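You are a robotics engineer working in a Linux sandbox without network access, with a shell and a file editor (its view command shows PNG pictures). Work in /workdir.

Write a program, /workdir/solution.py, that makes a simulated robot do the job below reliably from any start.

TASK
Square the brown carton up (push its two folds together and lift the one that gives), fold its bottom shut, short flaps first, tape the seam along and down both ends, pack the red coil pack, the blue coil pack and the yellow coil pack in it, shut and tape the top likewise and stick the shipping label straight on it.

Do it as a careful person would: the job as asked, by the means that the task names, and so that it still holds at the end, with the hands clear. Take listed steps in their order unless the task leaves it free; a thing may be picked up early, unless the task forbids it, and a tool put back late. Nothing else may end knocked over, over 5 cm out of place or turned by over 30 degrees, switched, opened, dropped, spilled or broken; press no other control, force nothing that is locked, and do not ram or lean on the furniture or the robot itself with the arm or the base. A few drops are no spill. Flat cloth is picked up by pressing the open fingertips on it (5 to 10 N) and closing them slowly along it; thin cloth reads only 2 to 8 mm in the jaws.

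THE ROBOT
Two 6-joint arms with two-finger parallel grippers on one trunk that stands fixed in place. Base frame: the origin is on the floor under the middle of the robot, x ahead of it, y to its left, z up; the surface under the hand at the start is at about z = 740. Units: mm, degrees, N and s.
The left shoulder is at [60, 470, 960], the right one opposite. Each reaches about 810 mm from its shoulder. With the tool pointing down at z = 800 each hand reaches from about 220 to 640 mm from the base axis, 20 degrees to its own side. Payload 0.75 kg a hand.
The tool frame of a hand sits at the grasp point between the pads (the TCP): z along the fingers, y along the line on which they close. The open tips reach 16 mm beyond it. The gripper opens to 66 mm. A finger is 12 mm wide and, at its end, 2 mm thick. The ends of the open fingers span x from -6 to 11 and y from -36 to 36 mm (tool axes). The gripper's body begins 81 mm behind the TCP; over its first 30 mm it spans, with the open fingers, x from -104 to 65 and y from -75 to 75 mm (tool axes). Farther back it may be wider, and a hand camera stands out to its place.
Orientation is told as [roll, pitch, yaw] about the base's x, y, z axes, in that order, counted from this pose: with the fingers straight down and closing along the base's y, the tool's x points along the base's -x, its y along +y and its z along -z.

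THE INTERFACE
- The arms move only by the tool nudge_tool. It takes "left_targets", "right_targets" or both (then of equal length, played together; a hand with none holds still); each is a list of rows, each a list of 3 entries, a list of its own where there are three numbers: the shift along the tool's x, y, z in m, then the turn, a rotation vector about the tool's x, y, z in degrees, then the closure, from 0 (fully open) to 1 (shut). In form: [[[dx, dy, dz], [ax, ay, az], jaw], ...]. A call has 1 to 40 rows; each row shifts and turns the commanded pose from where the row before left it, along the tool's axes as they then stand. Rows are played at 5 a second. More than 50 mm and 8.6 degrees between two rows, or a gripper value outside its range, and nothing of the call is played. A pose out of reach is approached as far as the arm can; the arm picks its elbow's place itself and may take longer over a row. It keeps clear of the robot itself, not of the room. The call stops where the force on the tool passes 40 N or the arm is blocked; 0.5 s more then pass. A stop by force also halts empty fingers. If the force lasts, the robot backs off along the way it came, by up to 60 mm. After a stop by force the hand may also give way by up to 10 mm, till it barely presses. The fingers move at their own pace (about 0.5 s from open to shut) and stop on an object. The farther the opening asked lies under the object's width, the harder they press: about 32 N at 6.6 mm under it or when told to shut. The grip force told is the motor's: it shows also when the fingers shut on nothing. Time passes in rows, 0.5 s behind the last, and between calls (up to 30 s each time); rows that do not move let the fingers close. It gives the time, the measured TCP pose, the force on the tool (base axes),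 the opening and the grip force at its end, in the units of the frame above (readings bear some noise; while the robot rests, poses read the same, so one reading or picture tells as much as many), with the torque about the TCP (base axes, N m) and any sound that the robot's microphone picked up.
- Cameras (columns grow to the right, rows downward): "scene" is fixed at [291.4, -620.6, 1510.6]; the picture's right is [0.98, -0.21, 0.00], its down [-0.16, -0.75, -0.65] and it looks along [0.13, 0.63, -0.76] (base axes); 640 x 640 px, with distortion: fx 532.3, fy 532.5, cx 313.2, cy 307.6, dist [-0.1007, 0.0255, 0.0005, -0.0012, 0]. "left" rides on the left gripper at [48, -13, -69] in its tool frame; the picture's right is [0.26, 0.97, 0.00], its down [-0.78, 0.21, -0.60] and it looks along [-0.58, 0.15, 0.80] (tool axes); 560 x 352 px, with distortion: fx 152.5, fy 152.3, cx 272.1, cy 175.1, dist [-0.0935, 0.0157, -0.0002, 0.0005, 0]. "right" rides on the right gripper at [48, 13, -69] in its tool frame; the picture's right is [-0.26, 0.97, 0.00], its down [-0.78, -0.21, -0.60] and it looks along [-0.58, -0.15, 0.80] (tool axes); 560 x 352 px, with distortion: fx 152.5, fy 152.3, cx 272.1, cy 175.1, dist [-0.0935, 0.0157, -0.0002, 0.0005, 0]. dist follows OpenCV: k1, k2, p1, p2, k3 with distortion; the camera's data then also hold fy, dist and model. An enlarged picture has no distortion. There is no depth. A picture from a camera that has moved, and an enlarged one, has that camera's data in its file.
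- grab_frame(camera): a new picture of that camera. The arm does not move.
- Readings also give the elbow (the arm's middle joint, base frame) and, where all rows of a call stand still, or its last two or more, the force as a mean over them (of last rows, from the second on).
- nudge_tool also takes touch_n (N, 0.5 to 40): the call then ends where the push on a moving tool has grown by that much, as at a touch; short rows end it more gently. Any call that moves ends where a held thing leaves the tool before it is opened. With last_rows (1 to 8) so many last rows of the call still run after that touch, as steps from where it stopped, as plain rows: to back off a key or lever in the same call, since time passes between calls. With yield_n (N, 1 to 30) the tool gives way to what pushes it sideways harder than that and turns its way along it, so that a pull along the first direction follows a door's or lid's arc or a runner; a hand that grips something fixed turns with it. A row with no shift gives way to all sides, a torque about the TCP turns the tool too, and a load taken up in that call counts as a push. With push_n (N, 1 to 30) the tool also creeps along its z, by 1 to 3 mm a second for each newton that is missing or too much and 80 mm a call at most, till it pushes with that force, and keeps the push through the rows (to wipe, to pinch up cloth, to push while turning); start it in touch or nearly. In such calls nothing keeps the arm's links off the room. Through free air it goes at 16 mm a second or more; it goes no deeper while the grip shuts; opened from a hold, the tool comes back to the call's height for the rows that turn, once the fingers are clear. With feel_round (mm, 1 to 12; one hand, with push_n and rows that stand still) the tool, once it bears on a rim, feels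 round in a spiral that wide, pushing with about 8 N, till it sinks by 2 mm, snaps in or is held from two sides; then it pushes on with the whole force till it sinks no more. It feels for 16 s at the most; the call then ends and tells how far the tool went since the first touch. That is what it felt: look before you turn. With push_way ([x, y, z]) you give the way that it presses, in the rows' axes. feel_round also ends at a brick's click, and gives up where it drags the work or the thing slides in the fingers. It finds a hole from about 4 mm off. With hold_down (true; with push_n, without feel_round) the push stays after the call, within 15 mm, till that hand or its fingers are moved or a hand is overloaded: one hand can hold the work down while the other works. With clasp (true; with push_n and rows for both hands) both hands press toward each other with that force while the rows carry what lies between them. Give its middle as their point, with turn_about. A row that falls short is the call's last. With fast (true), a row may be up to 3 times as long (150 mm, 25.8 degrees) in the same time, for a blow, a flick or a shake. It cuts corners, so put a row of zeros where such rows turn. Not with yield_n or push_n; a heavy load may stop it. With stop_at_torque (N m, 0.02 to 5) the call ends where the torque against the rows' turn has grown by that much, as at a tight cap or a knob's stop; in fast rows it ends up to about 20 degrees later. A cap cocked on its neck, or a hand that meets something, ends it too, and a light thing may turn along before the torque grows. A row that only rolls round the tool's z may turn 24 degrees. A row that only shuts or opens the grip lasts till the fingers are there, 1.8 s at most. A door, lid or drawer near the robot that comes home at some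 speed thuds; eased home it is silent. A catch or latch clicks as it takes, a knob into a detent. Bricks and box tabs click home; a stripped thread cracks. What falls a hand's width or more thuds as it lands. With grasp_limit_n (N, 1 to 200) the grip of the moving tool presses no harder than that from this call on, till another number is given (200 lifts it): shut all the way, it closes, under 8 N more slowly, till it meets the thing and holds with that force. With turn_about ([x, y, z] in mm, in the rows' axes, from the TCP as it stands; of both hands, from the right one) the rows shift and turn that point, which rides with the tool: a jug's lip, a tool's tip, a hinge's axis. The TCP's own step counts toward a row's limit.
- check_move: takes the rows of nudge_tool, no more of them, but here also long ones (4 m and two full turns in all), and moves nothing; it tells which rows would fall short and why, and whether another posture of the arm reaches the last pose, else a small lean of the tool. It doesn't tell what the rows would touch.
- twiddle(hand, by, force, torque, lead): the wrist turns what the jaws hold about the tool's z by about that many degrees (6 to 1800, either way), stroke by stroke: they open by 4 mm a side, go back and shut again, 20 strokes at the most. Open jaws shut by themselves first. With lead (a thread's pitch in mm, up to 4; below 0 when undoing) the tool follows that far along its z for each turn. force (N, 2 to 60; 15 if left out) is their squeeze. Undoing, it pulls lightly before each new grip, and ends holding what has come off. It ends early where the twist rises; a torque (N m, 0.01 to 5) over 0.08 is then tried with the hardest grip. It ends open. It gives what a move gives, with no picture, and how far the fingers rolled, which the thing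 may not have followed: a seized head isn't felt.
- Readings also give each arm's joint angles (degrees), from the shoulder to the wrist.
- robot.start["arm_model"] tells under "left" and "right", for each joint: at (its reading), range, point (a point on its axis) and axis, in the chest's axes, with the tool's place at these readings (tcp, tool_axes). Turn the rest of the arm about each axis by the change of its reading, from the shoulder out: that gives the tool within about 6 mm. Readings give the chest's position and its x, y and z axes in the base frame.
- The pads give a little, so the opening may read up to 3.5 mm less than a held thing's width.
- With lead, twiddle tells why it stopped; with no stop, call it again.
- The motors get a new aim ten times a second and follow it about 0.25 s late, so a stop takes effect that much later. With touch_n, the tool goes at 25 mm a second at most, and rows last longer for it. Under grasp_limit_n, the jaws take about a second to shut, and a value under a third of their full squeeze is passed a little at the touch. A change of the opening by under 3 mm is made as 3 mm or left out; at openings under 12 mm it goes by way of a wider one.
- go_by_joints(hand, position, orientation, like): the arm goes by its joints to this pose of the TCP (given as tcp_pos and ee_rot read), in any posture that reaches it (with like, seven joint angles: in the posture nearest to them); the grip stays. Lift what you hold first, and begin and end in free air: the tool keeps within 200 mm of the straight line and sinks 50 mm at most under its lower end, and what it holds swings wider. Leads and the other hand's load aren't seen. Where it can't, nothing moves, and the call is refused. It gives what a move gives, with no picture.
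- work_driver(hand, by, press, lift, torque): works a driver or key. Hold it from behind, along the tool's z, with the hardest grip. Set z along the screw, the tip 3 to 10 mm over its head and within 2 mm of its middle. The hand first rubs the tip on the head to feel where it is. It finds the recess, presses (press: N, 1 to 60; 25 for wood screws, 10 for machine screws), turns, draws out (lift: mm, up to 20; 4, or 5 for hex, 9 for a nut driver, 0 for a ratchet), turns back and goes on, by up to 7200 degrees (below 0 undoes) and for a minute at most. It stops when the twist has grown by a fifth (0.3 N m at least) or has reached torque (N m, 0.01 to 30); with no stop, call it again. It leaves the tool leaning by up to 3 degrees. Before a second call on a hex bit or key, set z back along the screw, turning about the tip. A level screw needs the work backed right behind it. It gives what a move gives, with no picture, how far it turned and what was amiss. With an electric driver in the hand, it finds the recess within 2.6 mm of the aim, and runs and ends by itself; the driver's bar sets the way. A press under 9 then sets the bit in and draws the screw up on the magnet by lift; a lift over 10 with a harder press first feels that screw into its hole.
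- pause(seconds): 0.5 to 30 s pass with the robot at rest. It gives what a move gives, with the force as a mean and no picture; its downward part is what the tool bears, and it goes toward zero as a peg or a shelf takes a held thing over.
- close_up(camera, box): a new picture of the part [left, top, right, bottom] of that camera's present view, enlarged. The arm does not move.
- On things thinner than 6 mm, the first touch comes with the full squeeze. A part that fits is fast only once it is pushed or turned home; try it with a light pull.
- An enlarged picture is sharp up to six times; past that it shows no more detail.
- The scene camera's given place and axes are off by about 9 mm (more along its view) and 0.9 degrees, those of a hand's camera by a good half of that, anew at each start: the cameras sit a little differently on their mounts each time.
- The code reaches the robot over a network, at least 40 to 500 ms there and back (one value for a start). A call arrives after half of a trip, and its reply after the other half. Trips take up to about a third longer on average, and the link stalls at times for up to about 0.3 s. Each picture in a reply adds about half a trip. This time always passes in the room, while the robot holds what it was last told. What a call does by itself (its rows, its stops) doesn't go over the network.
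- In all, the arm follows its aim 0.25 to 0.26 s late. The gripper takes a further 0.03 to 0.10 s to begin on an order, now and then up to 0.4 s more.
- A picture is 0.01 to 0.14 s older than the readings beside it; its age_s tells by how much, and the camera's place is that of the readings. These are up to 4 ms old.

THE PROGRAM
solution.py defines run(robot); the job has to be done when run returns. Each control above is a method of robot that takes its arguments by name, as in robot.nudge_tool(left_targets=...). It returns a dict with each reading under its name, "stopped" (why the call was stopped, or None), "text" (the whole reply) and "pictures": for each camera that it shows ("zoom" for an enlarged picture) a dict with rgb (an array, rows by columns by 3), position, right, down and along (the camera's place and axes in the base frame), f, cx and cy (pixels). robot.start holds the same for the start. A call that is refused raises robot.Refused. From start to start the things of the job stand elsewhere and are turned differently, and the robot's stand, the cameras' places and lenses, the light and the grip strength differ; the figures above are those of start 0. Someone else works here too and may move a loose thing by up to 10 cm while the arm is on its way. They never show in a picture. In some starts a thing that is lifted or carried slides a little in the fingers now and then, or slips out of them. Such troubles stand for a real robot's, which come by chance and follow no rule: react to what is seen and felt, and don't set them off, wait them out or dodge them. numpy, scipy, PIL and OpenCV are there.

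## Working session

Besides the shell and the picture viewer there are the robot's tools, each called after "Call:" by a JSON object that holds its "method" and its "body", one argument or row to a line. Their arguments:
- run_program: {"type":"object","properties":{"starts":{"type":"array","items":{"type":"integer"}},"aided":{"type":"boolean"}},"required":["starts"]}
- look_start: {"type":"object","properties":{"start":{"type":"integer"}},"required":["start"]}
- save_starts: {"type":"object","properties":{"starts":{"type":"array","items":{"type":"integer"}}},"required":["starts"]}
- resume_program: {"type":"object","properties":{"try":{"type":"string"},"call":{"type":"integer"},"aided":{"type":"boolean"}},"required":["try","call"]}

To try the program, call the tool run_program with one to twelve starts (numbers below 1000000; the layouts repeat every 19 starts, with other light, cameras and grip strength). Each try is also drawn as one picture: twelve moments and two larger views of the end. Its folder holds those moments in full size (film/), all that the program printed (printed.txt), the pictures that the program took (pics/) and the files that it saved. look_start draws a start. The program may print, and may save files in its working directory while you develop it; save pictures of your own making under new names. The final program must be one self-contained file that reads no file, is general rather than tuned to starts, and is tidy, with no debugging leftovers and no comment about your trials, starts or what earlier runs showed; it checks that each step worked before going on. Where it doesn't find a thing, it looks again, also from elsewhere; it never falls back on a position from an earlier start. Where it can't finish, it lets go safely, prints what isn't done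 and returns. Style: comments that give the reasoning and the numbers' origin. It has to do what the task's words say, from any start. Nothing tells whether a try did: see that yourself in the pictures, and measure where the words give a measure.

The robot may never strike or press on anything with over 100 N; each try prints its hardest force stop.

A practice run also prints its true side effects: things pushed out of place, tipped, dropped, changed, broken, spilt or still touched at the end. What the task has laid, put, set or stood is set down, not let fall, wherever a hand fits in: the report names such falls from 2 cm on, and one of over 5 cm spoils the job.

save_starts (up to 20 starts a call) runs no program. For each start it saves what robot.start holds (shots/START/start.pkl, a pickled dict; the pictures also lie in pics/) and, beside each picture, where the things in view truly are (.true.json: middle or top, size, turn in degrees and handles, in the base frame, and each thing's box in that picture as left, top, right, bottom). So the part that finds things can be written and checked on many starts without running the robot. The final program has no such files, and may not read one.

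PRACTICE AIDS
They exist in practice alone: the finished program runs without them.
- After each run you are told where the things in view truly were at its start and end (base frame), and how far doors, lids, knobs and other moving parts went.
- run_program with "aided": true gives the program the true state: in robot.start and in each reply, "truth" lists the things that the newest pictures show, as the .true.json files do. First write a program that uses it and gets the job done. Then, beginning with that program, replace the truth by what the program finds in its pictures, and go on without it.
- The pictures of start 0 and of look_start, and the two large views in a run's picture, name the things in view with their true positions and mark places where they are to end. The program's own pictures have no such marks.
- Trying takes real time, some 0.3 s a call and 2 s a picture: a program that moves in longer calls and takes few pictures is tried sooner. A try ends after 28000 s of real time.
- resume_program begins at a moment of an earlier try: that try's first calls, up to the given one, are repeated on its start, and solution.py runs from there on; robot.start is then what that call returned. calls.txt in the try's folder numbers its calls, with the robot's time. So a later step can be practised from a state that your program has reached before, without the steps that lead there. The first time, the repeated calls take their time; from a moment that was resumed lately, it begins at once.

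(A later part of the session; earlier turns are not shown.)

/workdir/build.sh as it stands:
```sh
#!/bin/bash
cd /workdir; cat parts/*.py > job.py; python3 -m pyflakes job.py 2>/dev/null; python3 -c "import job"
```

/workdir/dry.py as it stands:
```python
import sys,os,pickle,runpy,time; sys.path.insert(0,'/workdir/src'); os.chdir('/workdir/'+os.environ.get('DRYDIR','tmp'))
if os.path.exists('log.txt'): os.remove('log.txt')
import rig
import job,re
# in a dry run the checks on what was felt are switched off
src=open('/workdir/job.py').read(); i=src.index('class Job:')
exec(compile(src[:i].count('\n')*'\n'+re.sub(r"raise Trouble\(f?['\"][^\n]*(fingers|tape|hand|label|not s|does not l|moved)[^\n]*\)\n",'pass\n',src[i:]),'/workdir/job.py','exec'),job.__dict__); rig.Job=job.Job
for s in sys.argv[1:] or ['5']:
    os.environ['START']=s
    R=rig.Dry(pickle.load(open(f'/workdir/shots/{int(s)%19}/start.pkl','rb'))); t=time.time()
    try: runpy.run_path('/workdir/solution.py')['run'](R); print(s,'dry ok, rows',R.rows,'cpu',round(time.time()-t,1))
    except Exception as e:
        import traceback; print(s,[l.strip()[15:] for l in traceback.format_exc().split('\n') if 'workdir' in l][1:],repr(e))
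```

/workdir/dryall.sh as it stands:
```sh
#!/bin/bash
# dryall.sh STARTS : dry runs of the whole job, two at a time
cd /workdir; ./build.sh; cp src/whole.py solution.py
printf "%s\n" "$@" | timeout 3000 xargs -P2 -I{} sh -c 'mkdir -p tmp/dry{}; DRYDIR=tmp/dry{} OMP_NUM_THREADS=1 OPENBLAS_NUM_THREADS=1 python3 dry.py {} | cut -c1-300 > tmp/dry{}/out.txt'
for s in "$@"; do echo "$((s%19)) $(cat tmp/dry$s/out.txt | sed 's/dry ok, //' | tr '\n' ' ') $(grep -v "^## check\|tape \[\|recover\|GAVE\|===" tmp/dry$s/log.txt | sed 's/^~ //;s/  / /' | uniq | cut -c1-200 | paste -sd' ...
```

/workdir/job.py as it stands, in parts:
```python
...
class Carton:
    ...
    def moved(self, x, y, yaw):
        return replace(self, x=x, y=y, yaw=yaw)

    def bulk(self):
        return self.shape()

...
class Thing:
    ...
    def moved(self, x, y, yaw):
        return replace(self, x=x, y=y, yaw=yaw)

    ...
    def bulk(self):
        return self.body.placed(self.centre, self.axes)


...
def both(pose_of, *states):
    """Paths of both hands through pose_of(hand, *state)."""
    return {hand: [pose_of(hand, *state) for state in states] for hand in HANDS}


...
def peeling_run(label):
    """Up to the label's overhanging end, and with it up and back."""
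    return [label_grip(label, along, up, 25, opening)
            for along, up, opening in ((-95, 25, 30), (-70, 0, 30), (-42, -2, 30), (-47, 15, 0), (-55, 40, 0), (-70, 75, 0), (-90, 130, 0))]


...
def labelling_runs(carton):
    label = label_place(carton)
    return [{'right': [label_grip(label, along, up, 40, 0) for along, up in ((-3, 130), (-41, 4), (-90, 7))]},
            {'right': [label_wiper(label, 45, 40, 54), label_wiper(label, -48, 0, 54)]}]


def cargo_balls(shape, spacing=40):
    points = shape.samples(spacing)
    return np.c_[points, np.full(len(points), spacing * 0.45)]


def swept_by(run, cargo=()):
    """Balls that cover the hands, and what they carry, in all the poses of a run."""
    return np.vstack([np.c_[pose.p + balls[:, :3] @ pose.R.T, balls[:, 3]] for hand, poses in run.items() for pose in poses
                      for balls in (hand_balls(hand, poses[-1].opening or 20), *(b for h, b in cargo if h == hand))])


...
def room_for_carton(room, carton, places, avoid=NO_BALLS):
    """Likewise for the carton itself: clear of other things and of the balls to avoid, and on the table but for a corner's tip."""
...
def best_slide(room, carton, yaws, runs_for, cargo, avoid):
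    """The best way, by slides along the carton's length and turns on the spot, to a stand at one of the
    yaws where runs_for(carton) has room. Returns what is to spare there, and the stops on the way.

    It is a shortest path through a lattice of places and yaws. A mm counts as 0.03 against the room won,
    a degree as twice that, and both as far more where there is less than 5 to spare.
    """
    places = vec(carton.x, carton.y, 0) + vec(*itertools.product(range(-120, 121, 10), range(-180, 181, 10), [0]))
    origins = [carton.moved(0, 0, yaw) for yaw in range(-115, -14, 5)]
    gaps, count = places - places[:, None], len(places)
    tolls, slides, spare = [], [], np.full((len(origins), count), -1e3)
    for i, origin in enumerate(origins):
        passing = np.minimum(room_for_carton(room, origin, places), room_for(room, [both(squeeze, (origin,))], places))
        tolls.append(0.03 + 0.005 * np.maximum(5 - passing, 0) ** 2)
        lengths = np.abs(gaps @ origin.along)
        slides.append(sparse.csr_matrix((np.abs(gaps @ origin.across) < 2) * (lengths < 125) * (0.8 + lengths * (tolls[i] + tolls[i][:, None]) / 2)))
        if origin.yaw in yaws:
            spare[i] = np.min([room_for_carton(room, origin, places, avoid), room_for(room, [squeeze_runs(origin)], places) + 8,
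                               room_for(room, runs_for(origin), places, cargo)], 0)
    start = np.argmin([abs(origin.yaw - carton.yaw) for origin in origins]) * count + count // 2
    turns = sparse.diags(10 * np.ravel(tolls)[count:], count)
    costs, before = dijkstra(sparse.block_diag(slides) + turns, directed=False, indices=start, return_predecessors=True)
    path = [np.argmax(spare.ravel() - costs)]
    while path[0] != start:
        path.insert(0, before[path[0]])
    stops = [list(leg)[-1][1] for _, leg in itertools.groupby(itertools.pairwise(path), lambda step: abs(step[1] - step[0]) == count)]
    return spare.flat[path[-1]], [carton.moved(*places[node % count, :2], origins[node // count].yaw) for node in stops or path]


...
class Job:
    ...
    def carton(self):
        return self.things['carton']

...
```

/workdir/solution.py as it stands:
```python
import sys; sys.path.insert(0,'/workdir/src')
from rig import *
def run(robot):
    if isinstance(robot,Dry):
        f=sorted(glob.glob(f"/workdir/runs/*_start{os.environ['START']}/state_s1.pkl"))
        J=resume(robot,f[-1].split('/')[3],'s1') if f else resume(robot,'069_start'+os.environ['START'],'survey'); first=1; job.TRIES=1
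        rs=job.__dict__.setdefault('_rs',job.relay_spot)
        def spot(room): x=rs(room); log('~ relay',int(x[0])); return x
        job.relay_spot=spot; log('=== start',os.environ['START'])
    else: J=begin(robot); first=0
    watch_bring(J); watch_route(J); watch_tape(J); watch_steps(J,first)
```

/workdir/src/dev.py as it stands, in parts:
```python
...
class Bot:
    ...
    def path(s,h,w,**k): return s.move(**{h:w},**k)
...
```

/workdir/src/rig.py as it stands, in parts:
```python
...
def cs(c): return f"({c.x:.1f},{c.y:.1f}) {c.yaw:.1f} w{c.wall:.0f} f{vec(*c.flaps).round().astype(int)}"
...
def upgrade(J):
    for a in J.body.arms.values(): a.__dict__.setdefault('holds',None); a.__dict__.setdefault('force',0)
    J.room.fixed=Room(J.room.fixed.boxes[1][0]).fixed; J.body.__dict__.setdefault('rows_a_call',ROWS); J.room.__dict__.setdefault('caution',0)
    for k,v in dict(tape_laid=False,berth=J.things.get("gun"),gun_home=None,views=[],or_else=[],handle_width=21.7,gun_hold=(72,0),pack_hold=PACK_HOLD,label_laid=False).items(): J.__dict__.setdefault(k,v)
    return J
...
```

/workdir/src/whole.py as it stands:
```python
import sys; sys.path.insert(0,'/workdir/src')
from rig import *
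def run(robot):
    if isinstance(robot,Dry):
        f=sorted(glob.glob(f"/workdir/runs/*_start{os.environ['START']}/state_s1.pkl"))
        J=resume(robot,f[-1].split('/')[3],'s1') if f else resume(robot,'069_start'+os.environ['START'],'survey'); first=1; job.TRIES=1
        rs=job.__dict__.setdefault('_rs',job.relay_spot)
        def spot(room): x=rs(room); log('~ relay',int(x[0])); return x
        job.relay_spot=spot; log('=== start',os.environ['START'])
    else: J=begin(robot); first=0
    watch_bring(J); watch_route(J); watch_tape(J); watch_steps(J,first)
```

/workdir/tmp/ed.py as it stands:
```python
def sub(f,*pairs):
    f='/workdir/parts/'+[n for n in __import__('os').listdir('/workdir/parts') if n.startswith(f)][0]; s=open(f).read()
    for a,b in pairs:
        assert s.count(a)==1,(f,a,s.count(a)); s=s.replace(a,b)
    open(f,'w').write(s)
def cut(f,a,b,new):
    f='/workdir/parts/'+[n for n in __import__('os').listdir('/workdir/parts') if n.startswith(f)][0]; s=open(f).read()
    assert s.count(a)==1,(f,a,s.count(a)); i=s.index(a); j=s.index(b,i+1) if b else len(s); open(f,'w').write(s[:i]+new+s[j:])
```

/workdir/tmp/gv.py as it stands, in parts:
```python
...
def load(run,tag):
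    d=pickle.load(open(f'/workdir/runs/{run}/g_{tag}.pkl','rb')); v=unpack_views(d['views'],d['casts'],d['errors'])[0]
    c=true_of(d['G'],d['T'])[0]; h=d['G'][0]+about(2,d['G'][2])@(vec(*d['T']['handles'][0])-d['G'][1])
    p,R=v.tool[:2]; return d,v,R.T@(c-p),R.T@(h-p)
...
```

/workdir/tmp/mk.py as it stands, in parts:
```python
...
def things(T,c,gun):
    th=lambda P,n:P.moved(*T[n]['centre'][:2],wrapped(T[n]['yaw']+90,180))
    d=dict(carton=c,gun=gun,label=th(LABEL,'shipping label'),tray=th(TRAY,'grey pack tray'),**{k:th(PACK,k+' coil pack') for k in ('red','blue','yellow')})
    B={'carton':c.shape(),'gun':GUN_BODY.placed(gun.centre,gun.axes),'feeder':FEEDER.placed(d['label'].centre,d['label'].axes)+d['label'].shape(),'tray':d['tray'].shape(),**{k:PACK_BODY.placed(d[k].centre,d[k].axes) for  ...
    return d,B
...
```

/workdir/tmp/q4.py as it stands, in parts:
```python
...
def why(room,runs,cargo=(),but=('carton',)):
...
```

```bash
cd /workdir; tail -n 12 tmp/dry3012/log.txt | cut -c1-300; cat > tmp/s7.py <<'E'
import sys; sys.path.insert(0,'/workdir/tmp')
from q4 import *
J=upgrade(pickle.load(open('tmp/dry3012/state_s15.pkl','rb'))[0]); c=J.carton; room=J.room; print(cs(c),J.things['gun'].centre,J.gun_home.centre)
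label=J.things['label']; avoid=np.vstack([cargo_balls(J.gun_home.bulk()), swept_by({'right': peeling_run(label)}) + vec(0, 0, 0, 10)])
there,stops=best_slide(room,c,range(-100,-29,10),labelling_runs,(),avoid); print(there,[cs(s)[:22] for s in stops])
for yaw in range(-95,-49,5):
    o=c.moved(c.x,c.y,yaw); print(yaw,room_for_carton(room,o,HERE).round(),why(room,[both(squeeze,(o,))]))
for y in range(-260,-60,20):
    o=c.moved(c.x,y,-90); print(y,room_for_carton(room,o,HERE).round(),room_for_carton(room,o,HERE,avoid).round(),why(room,[both(squeeze,(o,))]),why(room,labelling_runs(o)))
E
python3 tmp/s7.py
```

```text
## checkpoint s14 call 503 t None
~ tapi 350,-260,-55 6
[585] tape [72.  0.] [-6.  0. -0.] 
## checkpoint s15 call 605 t None
~ labe  -28
## checkpoint s16 call 623 t None
~ labe  -28
  route right [  25.   -2.  110.   -4.   40. -100.] {} 24
  route right [  54.   32.  114.  -88.   61. -127.] {'carton': (-17, 12), 'all': (-17, 12)} 24
[627] TROUBLE stick the label on: no clear way for the right arm ['stick_label2324', 'take_label2280', 'approach1830', 'approach1146', 'travel1112', 'find_route862']
GAVE UP stick the label on
[627] recover
(350.0,-260.0) -55.0 w90 f[90 90 90 90] [ 346.2 -557.8  769. ] [ 332.7 -543.6  769. ]
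-28.64621373928275 ['(350.0,-260.0) -70.0 w']
-95 [22.] ['14 ljoint p0 q1 w37', '32 rjoint p0 q2 w37', '82 r fixed p0 b22']
-90 [22.] ['17 ljoint p0 q1 w31', '34 rjoint p0 q2 w39', '88 l fixed p0 b13']
-85 [22.] ['19 ljoint p0 q1 w26', '36 rjoint p0 q2 w41', '72 l fixed p0 b13']
-80 [22.] ['16 ljoint p0 q1 w21', '39 rjoint p0 q2 w44', '58 l fixed p0 b13']
-75 [22.] ['12 ljoint p0 q1 w17', '41 rjoint p0 q2 w46', '44 l fixed p0 b13']
-70 [22.] ['11 ljoint p0 q1 w16', '32 l fixed p0 b13', '43 rjoint p0 q1 w48']
-65 [22.] ['11 ljoint p0 q1 w16', '23 l fixed p0 b13', '45 rjoint p0 q1 w50']
-60 [20.] ['13 ljoint p0 q1 w18', '18 l fixed p0 b12', '47 rjoint p0 q1 w52']
-55 [12.] ['8 l fixed p0 b12', '17 ljoint p0 q1 w22', '48 rjoint p0 q1 w54']
-50 [7.] ['-5 l fixed p0 b3', '18 ljoint p0 q1 w27', '46 rjoint p0 q1 w56']
-260 [22.] [-29.] ['17 ljoint p0 q1 w31', '34 rjoint p0 q2 w39', '88 l fixed p0 b13'] ['37 rjoint p1 q2 w56', '37 rjoint p1 q2 w42', '58 r fixed p1 b19']
-240 [22.] [-29.] ['20 ljoint p0 q1 w33', '34 rjoint p0 q2 w39', '90 l fixed p0 b13'] ['36 rjoint p1 q2 w41', '37 rjoint p1 q2 w54', '58 r fixed p1 b22']
-220 [22.] [-29.] ['22 ljoint p0 q1 w34', '33 rjoint p0 q2 w38', '92 l fixed p0 b13'] ['35 rjoint p1 q2 w40', '37 rjoint p2 q2 w52', '60 r fixed p1 b22']
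-200 [22.] [-29.] ['25 ljoint p0 q1 w32', '33 rjoint p0 q2 w38', '92 l fixed p0 b13'] ['33 rjoint p1 q2 w38', '37 rjoint p2 q2 w50', '66 r fixed p1 b22']
-180 [22.] [-29.] ['26 ljoint p0 q1 w31', '33 rjoint p0 q2 w38', '92 l fixed p0 b13'] ['32 rjoint p1 q2 w37', '37 rjoint p2 q2 w48', '73 r fixed p2 b3']
-160 [22.] [-29.] ['25 ljoint p0 q1 w30', '33 rjoint p0 q2 w38', '92 l fixed p0 b13'] ['31 rjoint p1 q2 w36', '38 rjoint p2 q2 w46', '79 r fixed p2 b3']
-140 [22.] [-29.] ['25 ljoint p0 q1 w30', '33 rjoint p0 q2 w38', '92 l fixed p0 b13'] ['29 rjoint p1 q2 w34', '39 rjoint p2 q2 w44', '87 r fixed p1 b17']
-120 [22.] [-28.] ['24 ljoint p0 q1 w29', '33 rjoint p0 q1 w38', '89 l tray p0 b3'] ['29 rjoint p1 q2 w34', '37 rjoint p2 q2 w42', '87 r fixed p1 b17']
-100 [22.] [-30.] ['24 ljoint p0 q1 w29', '34 rjoint p0 q1 w39', '82 l tray p0 b3'] ['28 rjoint p0 q1 w33', '35 rjoint p2 q2 w40', '87 r fixed p1 b17']
-80 [22.] [-31.] ['24 ljoint p0 q1 w29', '35 rjoint p0 q1 w40', '78 l tray p0 b3'] ['27 rjoint p0 q1 w32', '33 rjoint p2 q2 w38', '87 r fixed p1 b17']
```

```bash
cd /workdir; python3 - <<'E'
import sys; sys.path.insert(0,'/workdir/tmp')
from ed import *
sub('70',("""    places = vec(carton.x, carton.y, 0) + vec(*itertools.product(range(-120, 121, 10), range(-180, 181, 10), [0]))
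""","""    places = vec(carton.x % 10, carton.y % 10, 0) + vec(*itertools.product(range(280, 510, 10), range(-330, 60, 10), [0]))
"""),("""* count + count // 2
""","""* count + np.linalg.norm(places - carton.centre, axis=1).argmin()
"""))
E
time ./dryall.sh $(cat tmp/starts) 2>&1 | sed 's/relay [0-9]*|//g' | cut -c1-250 | tail -20
```

```text
Still running in the background as job /tmp/bash_jobs.1000/dc1d812e896e (pid 20537).
```

```bash
cat /tmp/bash_jobs.1000/dc1d812e896e/stdout
```

```text
0 3002 rows 4671 cpu 94.1  tapi 360,-200,-35 15|<lam 340,-170,-85 22|pack 11|pack 11|pack 11|fold 11|tapi 380,-250,-50 11|labe 340,-60,-80 22|labe 22
1 2015 rows 4836 cpu 104.1  tapi 390,-210,-40 12|<lam 370,-160,-80 22|pack 15|pack 15|pack 15|fold 430,-100,-90 18|fold 18|tapi 430,-210,-40 16|labe 360,-60,-80 21|labe 21
2 2016 rows 4699 cpu 101.1  tapi 390,-210,-40 12|<lam 380,-200,-80 18|pack 8|pack 8|pack 8|fold 390,-110,-95 20|fold 20|tapi 400,-220,-40 15|labe 360,-160,-80 22|labe 22
3 3005 rows 4913 cpu 113.6  tapi 390,-210,-40 12|<lam 360,-180,-80 20|pack 12|pack 12|pack 12|fold 420,-100,-90 18|fold 18|tapi 410,-160,-35 14|labe 400,-140,-80 22|labe 22
4 3006 rows 4728 cpu 107.6  tapi 350,-190,-35 13|<lam 330,-140,-90 22|pack 10|pack 10|pack 10|fold 15|tapi 400,-110,-30 -1|labe 390,-70,-80 22|labe 22
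5 3007 rows 4653 cpu 97.2  tapi 390,-210,-40 12|<lam 360,-170,-80 21|relay -2|pack 13|pack 13|pack 13|fold 430,-100,-90 18|fold 18|tapi 400,-240,-45 15|labe 370,-130,-80 22|labe 22
6 3008 rows 4646 cpu 99.7  tapi 420,-220,-45 6|<lam 400,-180,-80 18|relay -10|pack 16|pack 16|pack 16|fold 430,-100,-90 18|fold 18|tapi 430,-180,-40 12|labe 13
7 2021 rows 4794 cpu 102.3  tapi 390,-210,-40 12|<lam 370,-180,-80 20|pack 16|pack 16|pack 16|fold 430,-100,-90 18|fold 18|tapi 410,-160,-35 14|labe 400,-130,-80 22|labe 22
8 1015 rows 4816 cpu 90.6  tapi 390,-210,-40 12|<lam 360,-160,-80 22|pack 17|pack 17|pack 17|fold 11|tapi 400,-220,-40 19|labe 380,-110,-80 22|labe 22
9 3011 rows 4758 cpu 113.6  tapi 360,-200,-35 15|<lam 340,-170,-85 22|pack 14|pack 14|pack 14|fold 430,-100,-90 18|fold 18|tapi 400,-140,-35 8|labe 400,-60,-90 22|labe 22
10 3012 rows 4646 cpu 98.4  tapi 360,-190,-35 14|<lam 340,-170,-85 22|pack 15|pack 15|pack 15|fold 10|tapi 350,-260,-55 6|labe 330,-10,-90 22|labe 22
11 1018 rows 4705 cpu 96.3  tapi 360,-200,-35 15|<lam 330,-170,-80 22|pack 14|pack 14|pack 14|fold 410,-90,-95 20|fold 20|tapi 360,-240,-50 11|labe 340,-120,-80 21|labe 21
12 3014 rows 4764 cpu 100.6  tapi 390,-210,-40 12|<lam 370,-160,-80 22|relay -4|pack 16|pack 16|pack 16|fold 430,-100,-90 18|fold 18|tapi 410,-180,-35 16|labe 400,-170,-50 20|labe 20
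13 3015 rows 4876 cpu 111.9  tapi 380,-210,-40 13|<lam 340,-170,-85 22|pack 14|pack 14|pack 14|fold 430,-100,-90 18|fold 18|tapi 400,-130,-35 4|labe 390,-110,-80 22|labe 22
14 2028 rows 4650 cpu 90.7  tapi 400,-200,-40 7|<lam 400,-200,-80 13|relay -2|pack 12|pack 12|pack 12|fold 410,-160,-90 11|fold 11|tapi 430,-210,-40 16|labe 10
15 2029 rows 4763 cpu 99.0  tapi 360,-200,-35 15|<lam 340,-170,-85 22|pack 14|pack 14|pack 14|fold 430,-100,-90 18|fold 18|tapi 380,-230,-45 12|labe 350,-90,-80 22|labe 22
16 3018 rows 4741 cpu 106.4  tapi 360,-200,-35 15|<lam 330,-160,-85 22|pack 17|pack 17|pack 17|fold 18|tapi 380,-210,-45 9|labe 350,-40,-80 22|labe 22
17 3019 rows 4669 cpu 81.2  tapi 360,-200,-35 15|<lam 340,-170,-85 22|pack 13|pack 13|pack 13|fold 13|tapi 380,-250,-50 12|labe 350,-90,-80 22|labe 22
18 3020 rows 4768 cpu 72.5  tapi 360,-200,-35 15|<lam 330,-150,-85 22|pack 18|pack 18|pack 18|fold 14|tapi 380,-200,-45 6|labe 350,-30,-80 22|labe 22
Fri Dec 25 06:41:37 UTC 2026
```

```bash
cd /workdir; rm -rf tmp/parts_117; cp -r parts tmp/parts_117; cmp solution.py src/whole.py && echo wrapper
```

```text
wrapper
```

Call:
{"method": "run_program", "body": {
  "starts": [5020,5026,5030,5027,5029,5035,5019,5022,5028,5032,5033,5021],
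  "aided": true
}}

```text
start 5020: the program ran to its end; ended at 1852 s after 875 calls; force stops 0; side effects: yellow coil pack was let fall 2 cm into its place; picture: runs/117_start5020/film.png
truly, at the start (base frame, mm): red coil pack middle [311.0, 320.0, 766.0], turned -86.0 degrees; brown carton inside top [274.0, -75.0, 818.0], turned -90.0 degrees; blue coil pack middle [314.0, 232.0, 766.0], turned -89.0 degrees; yellow coil pack middle [317.0, 144.0, 766.0], turned -86.0 degrees; shipping label middle [533.0, -285.0, 815.0], turned -90.0 degrees; brown carton left wall middle [319.0, -40.0, 748.0], turned to 2.0 degrees (shut 90.0, open 0.0); brown carton left top flap middle [404.0, -40.0, 748.0], turned to 0.0 degrees (shut 90.0, open 0.0); brown carton front top flap middle [408.0, -75.0, 742.0], turned to 0.0 degrees (shut 90.0, open 0.0); brown carton left bottom flap middle [234.0, -40.0, 748.0], turned to 0.0 degrees (shut 90.0, open 0.0); brown carton front bottom flap middle [230.0, -75.0, 742.0], turned to 0.0 degrees (shut 90.0, open 0.0); brown carton back wall middle [319.0, -225.0, 751.0], turned to 178.0 degrees (shut 90.0, open 0.0); brown carton back top flap middle [408.0, -225.0, 751.0], turned to 0.0 degrees (shut 90.0, open 0.0); brown carton back bottom flap middle [230.0, -225.0, 751.0], turned to 0.0 degrees (shut 90.0, open 0.0); brown carton right wall middle [319.0, -260.0, 744.0], turned to 2.0 degrees (shut 90.0, open 0.0); brown carton right top flap middle [404.0, -260.0, 744.0], turned to -0.0 degrees (shut 90.0, open 0.0); brown carton right bottom flap middle [234.0, -260.0, 744.0], turned to -0.0 degrees (shut 90.0, open 0.0)
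truly, at the end (base frame, mm): brown carton middle [481.0, -59.0, 792.0], turned -78.0 degrees; shipping label middle [373.0, -80.0, 845.0], turned 11.0 degrees; brown carton right top flap middle [421.0, -147.0, 839.0], turned to 89.9 degrees (shut 90.0, open 0.0); brown carton right wall middle [428.0, -184.0, 792.0], turned to 89.7 degrees (shut 90.0, open 0.0); blue work shirt middle [526.0, 338.0, 784.0], its own corners (two of the hem, then the upper outer ends) [[433.0, 330.0, 743.0], [536.0, 355.0, 742.0], [445.0, 214.0, 752.0], [458.0, 397.0, 741.0]], the middle of its top edge [634.0, 306.0, 745.0], 12% lying open; label feeder middle [559.0, -285.0, 777.0], turned -90.0 degrees; brown carton back top flap middle [368.0, -82.0, 843.0], turned to 90.1 degrees (shut 90.0, open 0.0); grey pack tray middle [314.0, 232.0, 747.0], turned -88.0 degrees; brown carton front top flap middle [444.0, -66.0, 843.0], turned to 90.2 degrees (shut 90.0, open 0.0); red tape gun middle [303.0, -502.0, 769.0], turned -89.0 degrees; brown carton back wall middle [330.0, -90.0, 792.0], turned to 90.3 degrees (shut 90.0, open 0.0); grey work shirt middle [538.0, -571.0, 786.0], its own corners (two of the hem, then the upper outer ends) [[633.0, -613.0, 742.0], [604.0, -595.0, 741.0], [635.0, -532.0, 770.0], [633.0, -544.0, 744.0]], the middle of its top edge [480.0, -549.0, 820.0], 12% lying open; brown carton left top flap middle [391.0, -2.0, 839.0], turned to 89.9 degrees (shut 90.0, open 0.0); brown carton left wall middle [383.0, 35.0, 792.0], turned to 89.7 degrees (shut 90.0, open 0.0)
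truly, parts that move: brown carton left wall turns from 90 (shut) to 0 (open) degrees: 2 at the start, 2 to 135 on the way, 89.7 at the end; brown carton left top flap turns from 90 (shut) to 0 (open) degrees: 0 at the start, 0 to 126.6 on the way, 89.9 at the end; brown carton front top flap turns from 90 (shut) to 0 (open) degrees: 0 at the start, -1.5 to 90.3 on the way, 90.2 at the end; brown carton left bottom flap turns from 90 (shut) to 0 (open) degrees: 0 at the start, 0 to 126.9 on the way, 89.7 at the end; brown carton front bottom flap turns from 90 (shut) to 0 (open) degrees: 0 at the start, -1.2 to 90.3 on the way, 90 at the end; brown carton back wall turns from 90 (shut) to 0 (open) degrees: 178 at the start, 45 to 178 on the way, 90.3 at the end; brown carton back top flap turns from 90 (shut) to 0 (open) degrees: 0 at the start, -1.5 to 90.3 on the way, 90.1 at the end; brown carton back bottom flap turns from 90 (shut) to 0 (open) degrees: 0 at the start, 0 to 90.3 on the way, 90 at the end
fold the bottom's short flaps: a short flap is not creased

start 5026: the program ran to its end; ended at 2563 s after 1181 calls; force stops 2, the hardest at 40 N; side effects: none; picture: runs/117_start5026/film.png
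truly, at the start (base frame, mm): brown carton middle [345.0, -81.0, 742.0], turned -100.0 degrees; red coil pack middle [384.0, 187.0, 766.0], turned 95.0 degrees; brown carton inside top [301.0, -74.0, 818.0], turned -100.0 degrees; blue coil pack middle [378.0, 275.0, 766.0], turned 93.0 degrees; yellow coil pack middle [372.0, 362.0, 766.0], turned 96.0 degrees; shipping label middle [551.0, -265.0, 815.0], turned -111.0 degrees; brown carton left wall middle [351.0, -46.0, 748.0], turned to 2.0 degrees (shut 90.0, open 0.0); brown carton left bottom flap middle [267.0, -32.0, 748.0], turned to 0.0 degrees (shut 90.0, open 0.0); brown carton left top flap middle [435.0, -61.0, 748.0], turned to 0.0 degrees (shut 90.0, open 0.0); brown carton front bottom flap middle [258.0, -66.0, 742.0], turned to 0.0 degrees (shut 90.0, open 0.0); brown carton front top flap middle [433.0, -96.0, 742.0], turned to 0.0 degrees (shut 90.0, open 0.0); brown carton back wall middle [320.0, -229.0, 751.0], turned to 178.0 degrees (shut 90.0, open 0.0); brown carton back bottom flap middle [232.0, -214.0, 751.0], turned to 0.0 degrees (shut 90.0, open 0.0); brown carton back top flap middle [408.0, -244.0, 751.0], turned to 0.0 degrees (shut 90.0, open 0.0); grey pack tray middle [378.0, 275.0, 747.0], turned 94.0 degrees; label feeder middle [575.0, -274.0, 777.0], turned -111.0 degrees
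truly, at the end (base frame, mm): brown carton middle [401.0, -14.0, 792.0], turned -80.0 degrees; shipping label middle [292.0, -34.0, 845.0], turned 10.0 degrees; grey pack tray middle [378.0, 275.0, 747.0], turned 94.0 degrees; brown carton right top flap middle [338.0, -102.0, 839.0], turned to 89.8 degrees (shut 90.0, open 0.0); blue work shirt middle [576.0, 338.0, 784.0], its own corners (two of the hem, then the upper outer ends) [[483.0, 330.0, 743.0], [586.0, 355.0, 742.0], [495.0, 214.0, 752.0], [508.0, 397.0, 741.0]], the middle of its top edge [684.0, 306.0, 745.0], 12% lying open; brown carton right wall middle [346.0, -140.0, 792.0], turned to 88.5 degrees (shut 90.0, open 0.0); label feeder middle [575.0, -274.0, 777.0], turned -111.0 degrees; brown carton left top flap middle [314.0, 43.0, 839.0], turned to 89.8 degrees (shut 90.0, open 0.0); brown carton left wall middle [306.0, 80.0, 792.0], turned to 88.5 degrees (shut 90.0, open 0.0); brown carton front top flap middle [364.0, -21.0, 843.0], turned to 90.1 degrees (shut 90.0, open 0.0); red tape gun middle [327.0, -545.0, 769.0], turned -80.0 degrees; brown carton back top flap middle [288.0, -38.0, 843.0], turned to 90.0 degrees (shut 90.0, open 0.0); grey work shirt middle [588.0, -571.0, 786.0], its own corners (two of the hem, then the upper outer ends) [[683.0, -613.0, 742.0], [654.0, -595.0, 741.0], [685.0, -532.0, 770.0], [683.0, -544.0, 744.0]], the middle of its top edge [530.0, -549.0, 820.0], 12% lying open; brown carton back wall middle [251.0, -45.0, 792.0], turned to 91.5 degrees (shut 90.0, open 0.0)
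truly, parts that move: brown carton left wall turns from 90 (shut) to 0 (open) degrees: 2 at the start, 2 to 135 on the way, 88.5 at the end; brown carton left bottom flap turns from 90 (shut) to 0 (open) degrees: 0 at the start, 0 to 126.5 on the way, 89.7 at the end; brown carton left top flap turns from 90 (shut) to 0 (open) degrees: 0 at the start, 0 to 126.4 on the way, 89.8 at the end; brown carton front bottom flap turns from 90 (shut) to 0 (open) degrees: 0 at the start, -1.3 to 90.4 on the way, 90 at the end; brown carton front top flap turns from 90 (shut) to 0 (open) degrees: 0 at the start, -1.5 to 90.3 on the way, 90.1 at the end; brown carton back wall turns from 90 (shut) to 0 (open) degrees: 178 at the start, 45 to 178 on the way, 91.5 at the end; brown carton back bottom flap turns from 90 (shut) to 0 (open) degrees: 0 at the start, 0 to 90.3 on the way, 90 at the end; brown carton back top flap turns from 90 (shut) to 0 (open) degrees: 0 at the start, -1.1 to 90.3 on the way, 90 at the end
tape the bottom: the tape does not cover the seam and both ends
tape the bottom: stopped in row 3 (right hand): the force on the tool passed its limit at 40 N (the readings are from after the stop); the commanded pose is now the measured one
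pack the blue pack: the blue has been moved
tape the top: stopped in row 5 (right hand): the held thing left the tool; the commanded pose is now the measured one
tape the top: stopped in row 3 (right hand): the force on the tool passed its limit at 40 N (the readings are from after the stop); the commanded pose is now the measured one

start 5030: the program ran to its end; ended at 1814 s after 878 calls; force stops 0; side effects: none; picture: runs/117_start5030/film.png
truly, at the start (base frame, mm): brown carton middle [472.0, -173.0, 742.0], turned -104.0 degrees; red coil pack middle [475.0, 210.0, 766.0], turned -95.0 degrees; brown carton inside top [429.0, -163.0, 818.0], turned -104.0 degrees; blue coil pack middle [465.0, 122.0, 766.0], turned -97.0 degrees; yellow coil pack middle [455.0, 35.0, 766.0], turned -94.0 degrees; shipping label middle [682.0, -325.0, 815.0], turned -75.0 degrees; brown carton front bottom flap middle [386.0, -152.0, 742.0], turned to 0.0 degrees (shut 90.0, open 0.0); brown carton left bottom flap middle [398.0, -119.0, 748.0], turned to 0.0 degrees (shut 90.0, open 0.0); brown carton back bottom flap middle [351.0, -298.0, 751.0], turned to 0.0 degrees (shut 90.0, open 0.0); brown carton left wall middle [481.0, -139.0, 748.0], turned to 2.0 degrees (shut 90.0, open 0.0); brown carton back wall middle [437.0, -319.0, 751.0], turned to 178.0 degrees (shut 90.0, open 0.0); grey pack tray middle [465.0, 122.0, 747.0], turned -96.0 degrees; brown carton left top flap middle [563.0, -159.0, 748.0], turned to 0.0 degrees (shut 90.0, open 0.0); brown carton front top flap middle [559.0, -194.0, 742.0], turned to 0.0 degrees (shut 90.0, open 0.0); brown carton back top flap middle [523.0, -340.0, 751.0], turned to 0.0 degrees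 (shut 90.0, open 0.0)
truly, at the end (base frame, mm): brown carton middle [499.0, -164.0, 792.0], turned -67.0 degrees; shipping label middle [394.0, -210.0, 845.0], turned 23.0 degrees; brown carton right top flap middle [457.0, -262.0, 839.0], turned to 89.9 degrees (shut 90.0, open 0.0); brown carton back top flap middle [393.0, -210.0, 843.0], turned to 90.1 degrees (shut 90.0, open 0.0); brown carton front top flap middle [463.0, -179.0, 843.0], turned to 90.2 degrees (shut 90.0, open 0.0); brown carton back wall middle [357.0, -225.0, 792.0], turned to 90.3 degrees (shut 90.0, open 0.0); brown carton left top flap middle [399.0, -127.0, 839.0], turned to 89.9 degrees (shut 90.0, open 0.0); brown carton left wall middle [384.0, -92.0, 792.0], turned to 89.7 degrees (shut 90.0, open 0.0); grey pack tray middle [465.0, 122.0, 747.0], turned -96.0 degrees; blue work shirt middle [676.0, 238.0, 784.0], its own corners (two of the hem, then the upper outer ends) [[583.0, 230.0, 743.0], [686.0, 255.0, 742.0], [595.0, 114.0, 752.0], [608.0, 297.0, 741.0]], the middle of its top edge [784.0, 206.0, 745.0], 12% lying open; label feeder middle [708.0, -318.0, 777.0], turned -75.0 degrees; red tape gun middle [481.0, -613.0, 769.0], turned -84.0 degrees
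truly, parts that move: brown carton front bottom flap turns from 90 (shut) to 0 (open) degrees: 0 at the start, -1.3 to 90.4 on the way, 90 at the end; brown carton left bottom flap turns from 90 (shut) to 0 (open) degrees: 0 at the start, 0 to 126.7 on the way, 89.7 at the end; brown carton back bottom flap turns from 90 (shut) to 0 (open) degrees: 0 at the start, 0 to 90.3 on the way, 90 at the end; brown carton left wall turns from 90 (shut) to 0 (open) degrees: 2 at the start, 2 to 135 on the way, 89.7 at the end; brown carton back wall turns from 90 (shut) to 0 (open) degrees: 178 at the start, 45 to 178 on the way, 90.3 at the end; brown carton left top flap turns from 90 (shut) to 0 (open) degrees: 0 at the start, 0 to 126.3 on the way, 89.9 at the end; brown carton front top flap turns from 90 (shut) to 0 (open) degrees: 0 at the start, -1.5 to 90.3 on the way, 90.2 at the end; brown carton back top flap turns from 90 (shut) to 0 (open) degrees: 0 at the start, -1.9 to 90.3 on the way, 90.1 at the end
square the carton up: the fingers are not on the folds

start 5027: the program ran to its end; ended at 1925 s after 866 calls; force stops 1, the hardest at 40 N; side effects: none; picture: runs/117_start5027/film.png
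truly, at the start (base frame, mm): brown carton middle [376.0, -105.0, 742.0], turned -84.0 degrees; red coil pack middle [312.0, 331.0, 766.0], turned -74.0 degrees; brown carton inside top [331.0, -110.0, 818.0], turned -84.0 degrees; blue coil pack middle [334.0, 246.0, 766.0], turned -76.0 degrees; yellow coil pack middle [356.0, 161.0, 766.0], turned -73.0 degrees; shipping label middle [560.0, -290.0, 815.0], turned -83.0 degrees; brown carton back wall middle [393.0, -254.0, 751.0], turned to 178.0 degrees (shut 90.0, open 0.0); brown carton back top flap middle [481.0, -244.0, 751.0], turned to 0.0 degrees (shut 90.0, open 0.0); brown carton back bottom flap middle [304.0, -264.0, 751.0], turned to 0.0 degrees (shut 90.0, open 0.0); brown carton left wall middle [372.0, -70.0, 748.0], turned to 2.0 degrees (shut 90.0, open 0.0); brown carton front top flap middle [464.0, -95.0, 742.0], turned to 0.0 degrees (shut 90.0, open 0.0); brown carton left top flap middle [456.0, -60.0, 748.0], turned to 0.0 degrees (shut 90.0, open 0.0); brown carton front bottom flap middle [287.0, -115.0, 742.0], turned to 0.0 degrees (shut 90.0, open 0.0); brown carton left bottom flap middle [287.0, -79.0, 748.0], turned to 0.0 degrees (shut 90.0, open 0.0); label feeder middle [585.0, -287.0, 777.0], turned -83.0 degrees; grey pack tray middle [334.0, 246.0, 747.0], turned -75.0 degrees
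truly, at the end (base frame, mm): brown carton middle [406.0, -111.0, 792.0], turned -87.0 degrees; shipping label middle [293.0, -116.0, 845.0], turned 2.0 degrees; brown carton right top flap middle [332.0, -189.0, 839.0], turned to 89.8 degrees (shut 90.0, open 0.0); brown carton right wall middle [334.0, -227.0, 792.0], turned to 89.6 degrees (shut 90.0, open 0.0); brown carton front top flap middle [367.0, -113.0, 843.0], turned to 90.1 degrees (shut 90.0, open 0.0); brown carton back top flap middle [290.0, -117.0, 843.0], turned to 90.1 degrees (shut 90.0, open 0.0); blue work shirt middle [576.0, 338.0, 784.0], its own corners (two of the hem, then the upper outer ends) [[483.0, 330.0, 743.0], [586.0, 355.0, 742.0], [495.0, 214.0, 752.0], [508.0, 397.0, 741.0]], the middle of its top edge [684.0, 306.0, 745.0], 12% lying open; grey pack tray middle [334.0, 246.0, 747.0], turned -75.0 degrees; label feeder middle [585.0, -287.0, 777.0], turned -83.0 degrees; red tape gun middle [394.0, -528.0, 769.0], turned -90.0 degrees; brown carton left top flap middle [325.0, -42.0, 839.0], turned to 89.8 degrees (shut 90.0, open 0.0); brown carton back wall middle [252.0, -119.0, 792.0], turned to 90.4 degrees (shut 90.0, open 0.0); grey work shirt middle [588.0, -571.0, 786.0], its own corners (two of the hem, then the upper outer ends) [[683.0, -613.0, 742.0], [654.0, -595.0, 741.0], [685.0, -532.0, 770.0], [683.0, -544.0, 744.0]], the middle of its top edge [530.0, -549.0, 820.0], 12% lying open; brown carton left wall middle [323.0, -3.0, 792.0], turned to 89.6 degrees (shut 90.0, open 0.0)
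truly, parts that move: brown carton back wall turns from 90 (shut) to 0 (open) degrees: 178 at the start, 45 to 178 on the way, 90.4 at the end; brown carton back top flap turns from 90 (shut) to 0 (open) degrees: 0 at the start, -1.4 to 90.4 on the way, 90.1 at the end; brown carton back bottom flap turns from 90 (shut) to 0 (open) degrees: 0 at the start, 0 to 90.3 on the way, 90 at the end; brown carton left wall turns from 90 (shut) to 0 (open) degrees: 2 at the start, 2 to 135 on the way, 89.6 at the end; brown carton front top flap turns from 90 (shut) to 0 (open) degrees: 0 at the start, -1.4 to 90.3 on the way, 90.1 at the end; brown carton left top flap turns from 90 (shut) to 0 (open) degrees: 0 at the start, 0 to 127 on the way, 89.8 at the end; brown carton front bottom flap turns from 90 (shut) to 0 (open) degrees: 0 at the start, -1.1 to 90.4 on the way, 90 at the end; brown carton left bottom flap turns from 90 (shut) to 0 (open) degrees: 0 at the start, 0 to 126.8 on the way, 89.7 at the end
tape the top: stopped in row 3 (right hand): the force on the tool passed its limit at 40 N (the readings are from after the stop); the commanded pose is now the measured one

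start 5029: the program ran to its end; ended at 1772 s after 844 calls; force stops 0; side effects: blue coil pack was let fall 2 cm into its place; yellow coil pack was let fall 2 cm into its place; picture: runs/117_start5029/film.png
truly, at the start (base frame, mm): brown carton middle [407.0, -40.0, 742.0], turned -97.0 degrees; red coil pack middle [354.0, 327.0, 766.0], turned -93.0 degrees; brown carton inside top [362.0, -34.0, 818.0], turned -97.0 degrees; blue coil pack middle [347.0, 239.0, 766.0], turned -95.0 degrees; yellow coil pack middle [341.0, 152.0, 766.0], turned -92.0 degrees; shipping label middle [568.0, -321.0, 815.0], turned -94.0 degrees; brown carton back bottom flap middle [300.0, -177.0, 751.0], turned to 0.0 degrees (shut 90.0, open 0.0); brown carton back wall middle [388.0, -189.0, 751.0], turned to 178.0 degrees (shut 90.0, open 0.0); brown carton front bottom flap middle [318.0, -29.0, 742.0], turned to 0.0 degrees (shut 90.0, open 0.0); grey pack tray middle [347.0, 239.0, 747.0], turned -94.0 degrees; brown carton left bottom flap middle [327.0, 6.0, 748.0], turned to 0.0 degrees (shut 90.0, open 0.0); brown carton left wall middle [411.0, -5.0, 748.0], turned to 2.0 degrees (shut 90.0, open 0.0); brown carton back top flap middle [476.0, -200.0, 751.0], turned to 0.0 degrees (shut 90.0, open 0.0); brown carton front top flap middle [495.0, -51.0, 742.0], turned to 0.0 degrees (shut 90.0, open 0.0); brown carton left top flap middle [495.0, -16.0, 748.0], turned to 0.0 degrees (shut 90.0, open 0.0); blue work shirt middle [576.0, 338.0, 784.0], its own corners (two of the hem, then the upper outer ends) [[483.0, 330.0, 743.0], [586.0, 355.0, 742.0], [495.0, 214.0, 752.0], [508.0, 397.0, 741.0]], the middle of its top edge [684.0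, 306.0, 745.0], 12% lying open
truly, at the end (base frame, mm): shipping label middle [373.0, -118.0, 845.0], turned 10.0 degrees; brown carton right top flap middle [423.0, -181.0, 839.0], turned to 89.9 degrees (shut 90.0, open 0.0); brown carton right wall middle [430.0, -218.0, 792.0], turned to 89.7 degrees (shut 90.0, open 0.0); brown carton back top flap middle [370.0, -117.0, 843.0], turned to 90.2 degrees (shut 90.0, open 0.0); brown carton front top flap middle [446.0, -101.0, 843.0], turned to 90.2 degrees (shut 90.0, open 0.0); blue work shirt middle [576.0, 338.0, 784.0], its own corners (two of the hem, then the upper outer ends) [[483.0, 330.0, 743.0], [586.0, 355.0, 742.0], [495.0, 214.0, 752.0], [508.0, 397.0, 741.0]], the middle of its top edge [684.0, 306.0, 745.0], 12% lying open; grey pack tray middle [347.0, 239.0, 747.0], turned -94.0 degrees; brown carton back wall middle [333.0, -125.0, 792.0], turned to 90.3 degrees (shut 90.0, open 0.0); label feeder middle [594.0, -323.0, 777.0], turned -94.0 degrees; red tape gun middle [321.0, -514.0, 769.0], turned -94.0 degrees; brown carton left top flap middle [393.0, -37.0, 839.0], turned to 89.9 degrees (shut 90.0, open 0.0); grey work shirt middle [588.0, -571.0, 786.0], its own corners (two of the hem, then the upper outer ends) [[683.0, -613.0, 742.0], [654.0, -595.0, 741.0], [685.0, -532.0, 770.0], [683.0, -544.0, 744.0]], the middle of its top edge [530.0, -549.0, 820.0], 12% lying open; brown carton left wall middle [385.0, 1.0, 792.0], turned to 89.7 degrees (shut 90.0, open 0.0)
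truly, parts that move: brown carton back bottom flap turns from 90 (shut) to 0 (open) degrees: 0 at the start, 0 to 90.3 on the way, 90 at the end; brown carton back wall turns from 90 (shut) to 0 (open) degrees: 178 at the start, 45 to 178 on the way, 90.3 at the end; brown carton front bottom flap turns from 90 (shut) to 0 (open) degrees: 0 at the start, -1.3 to 90.4 on the way, 90 at the end; brown carton left bottom flap turns from 90 (shut) to 0 (open) degrees: 0 at the start, 0 to 127.2 on the way, 89.7 at the end; brown carton left wall turns from 90 (shut) to 0 (open) degrees: 2 at the start, 2 to 135 on the way, 89.7 at the end; brown carton back top flap turns from 90 (shut) to 0 (open) degrees: 0 at the start, -0.8 to 90.3 on the way, 90.2 at the end; brown carton front top flap turns from 90 (shut) to 0 (open) degrees: 0 at the start, -1.3 to 90.3 on the way, 90.2 at the end; brown carton left top flap turns from 90 (shut) to 0 (open) degrees: 0 at the start, 0 to 126.9 on the way, 89.9 at the end

start 5035: the program ran to its end; ended at 1651 s after 791 calls; force stops 0; side effects: yellow coil pack was let fall 2 cm into its place; picture: runs/117_start5035/film.png
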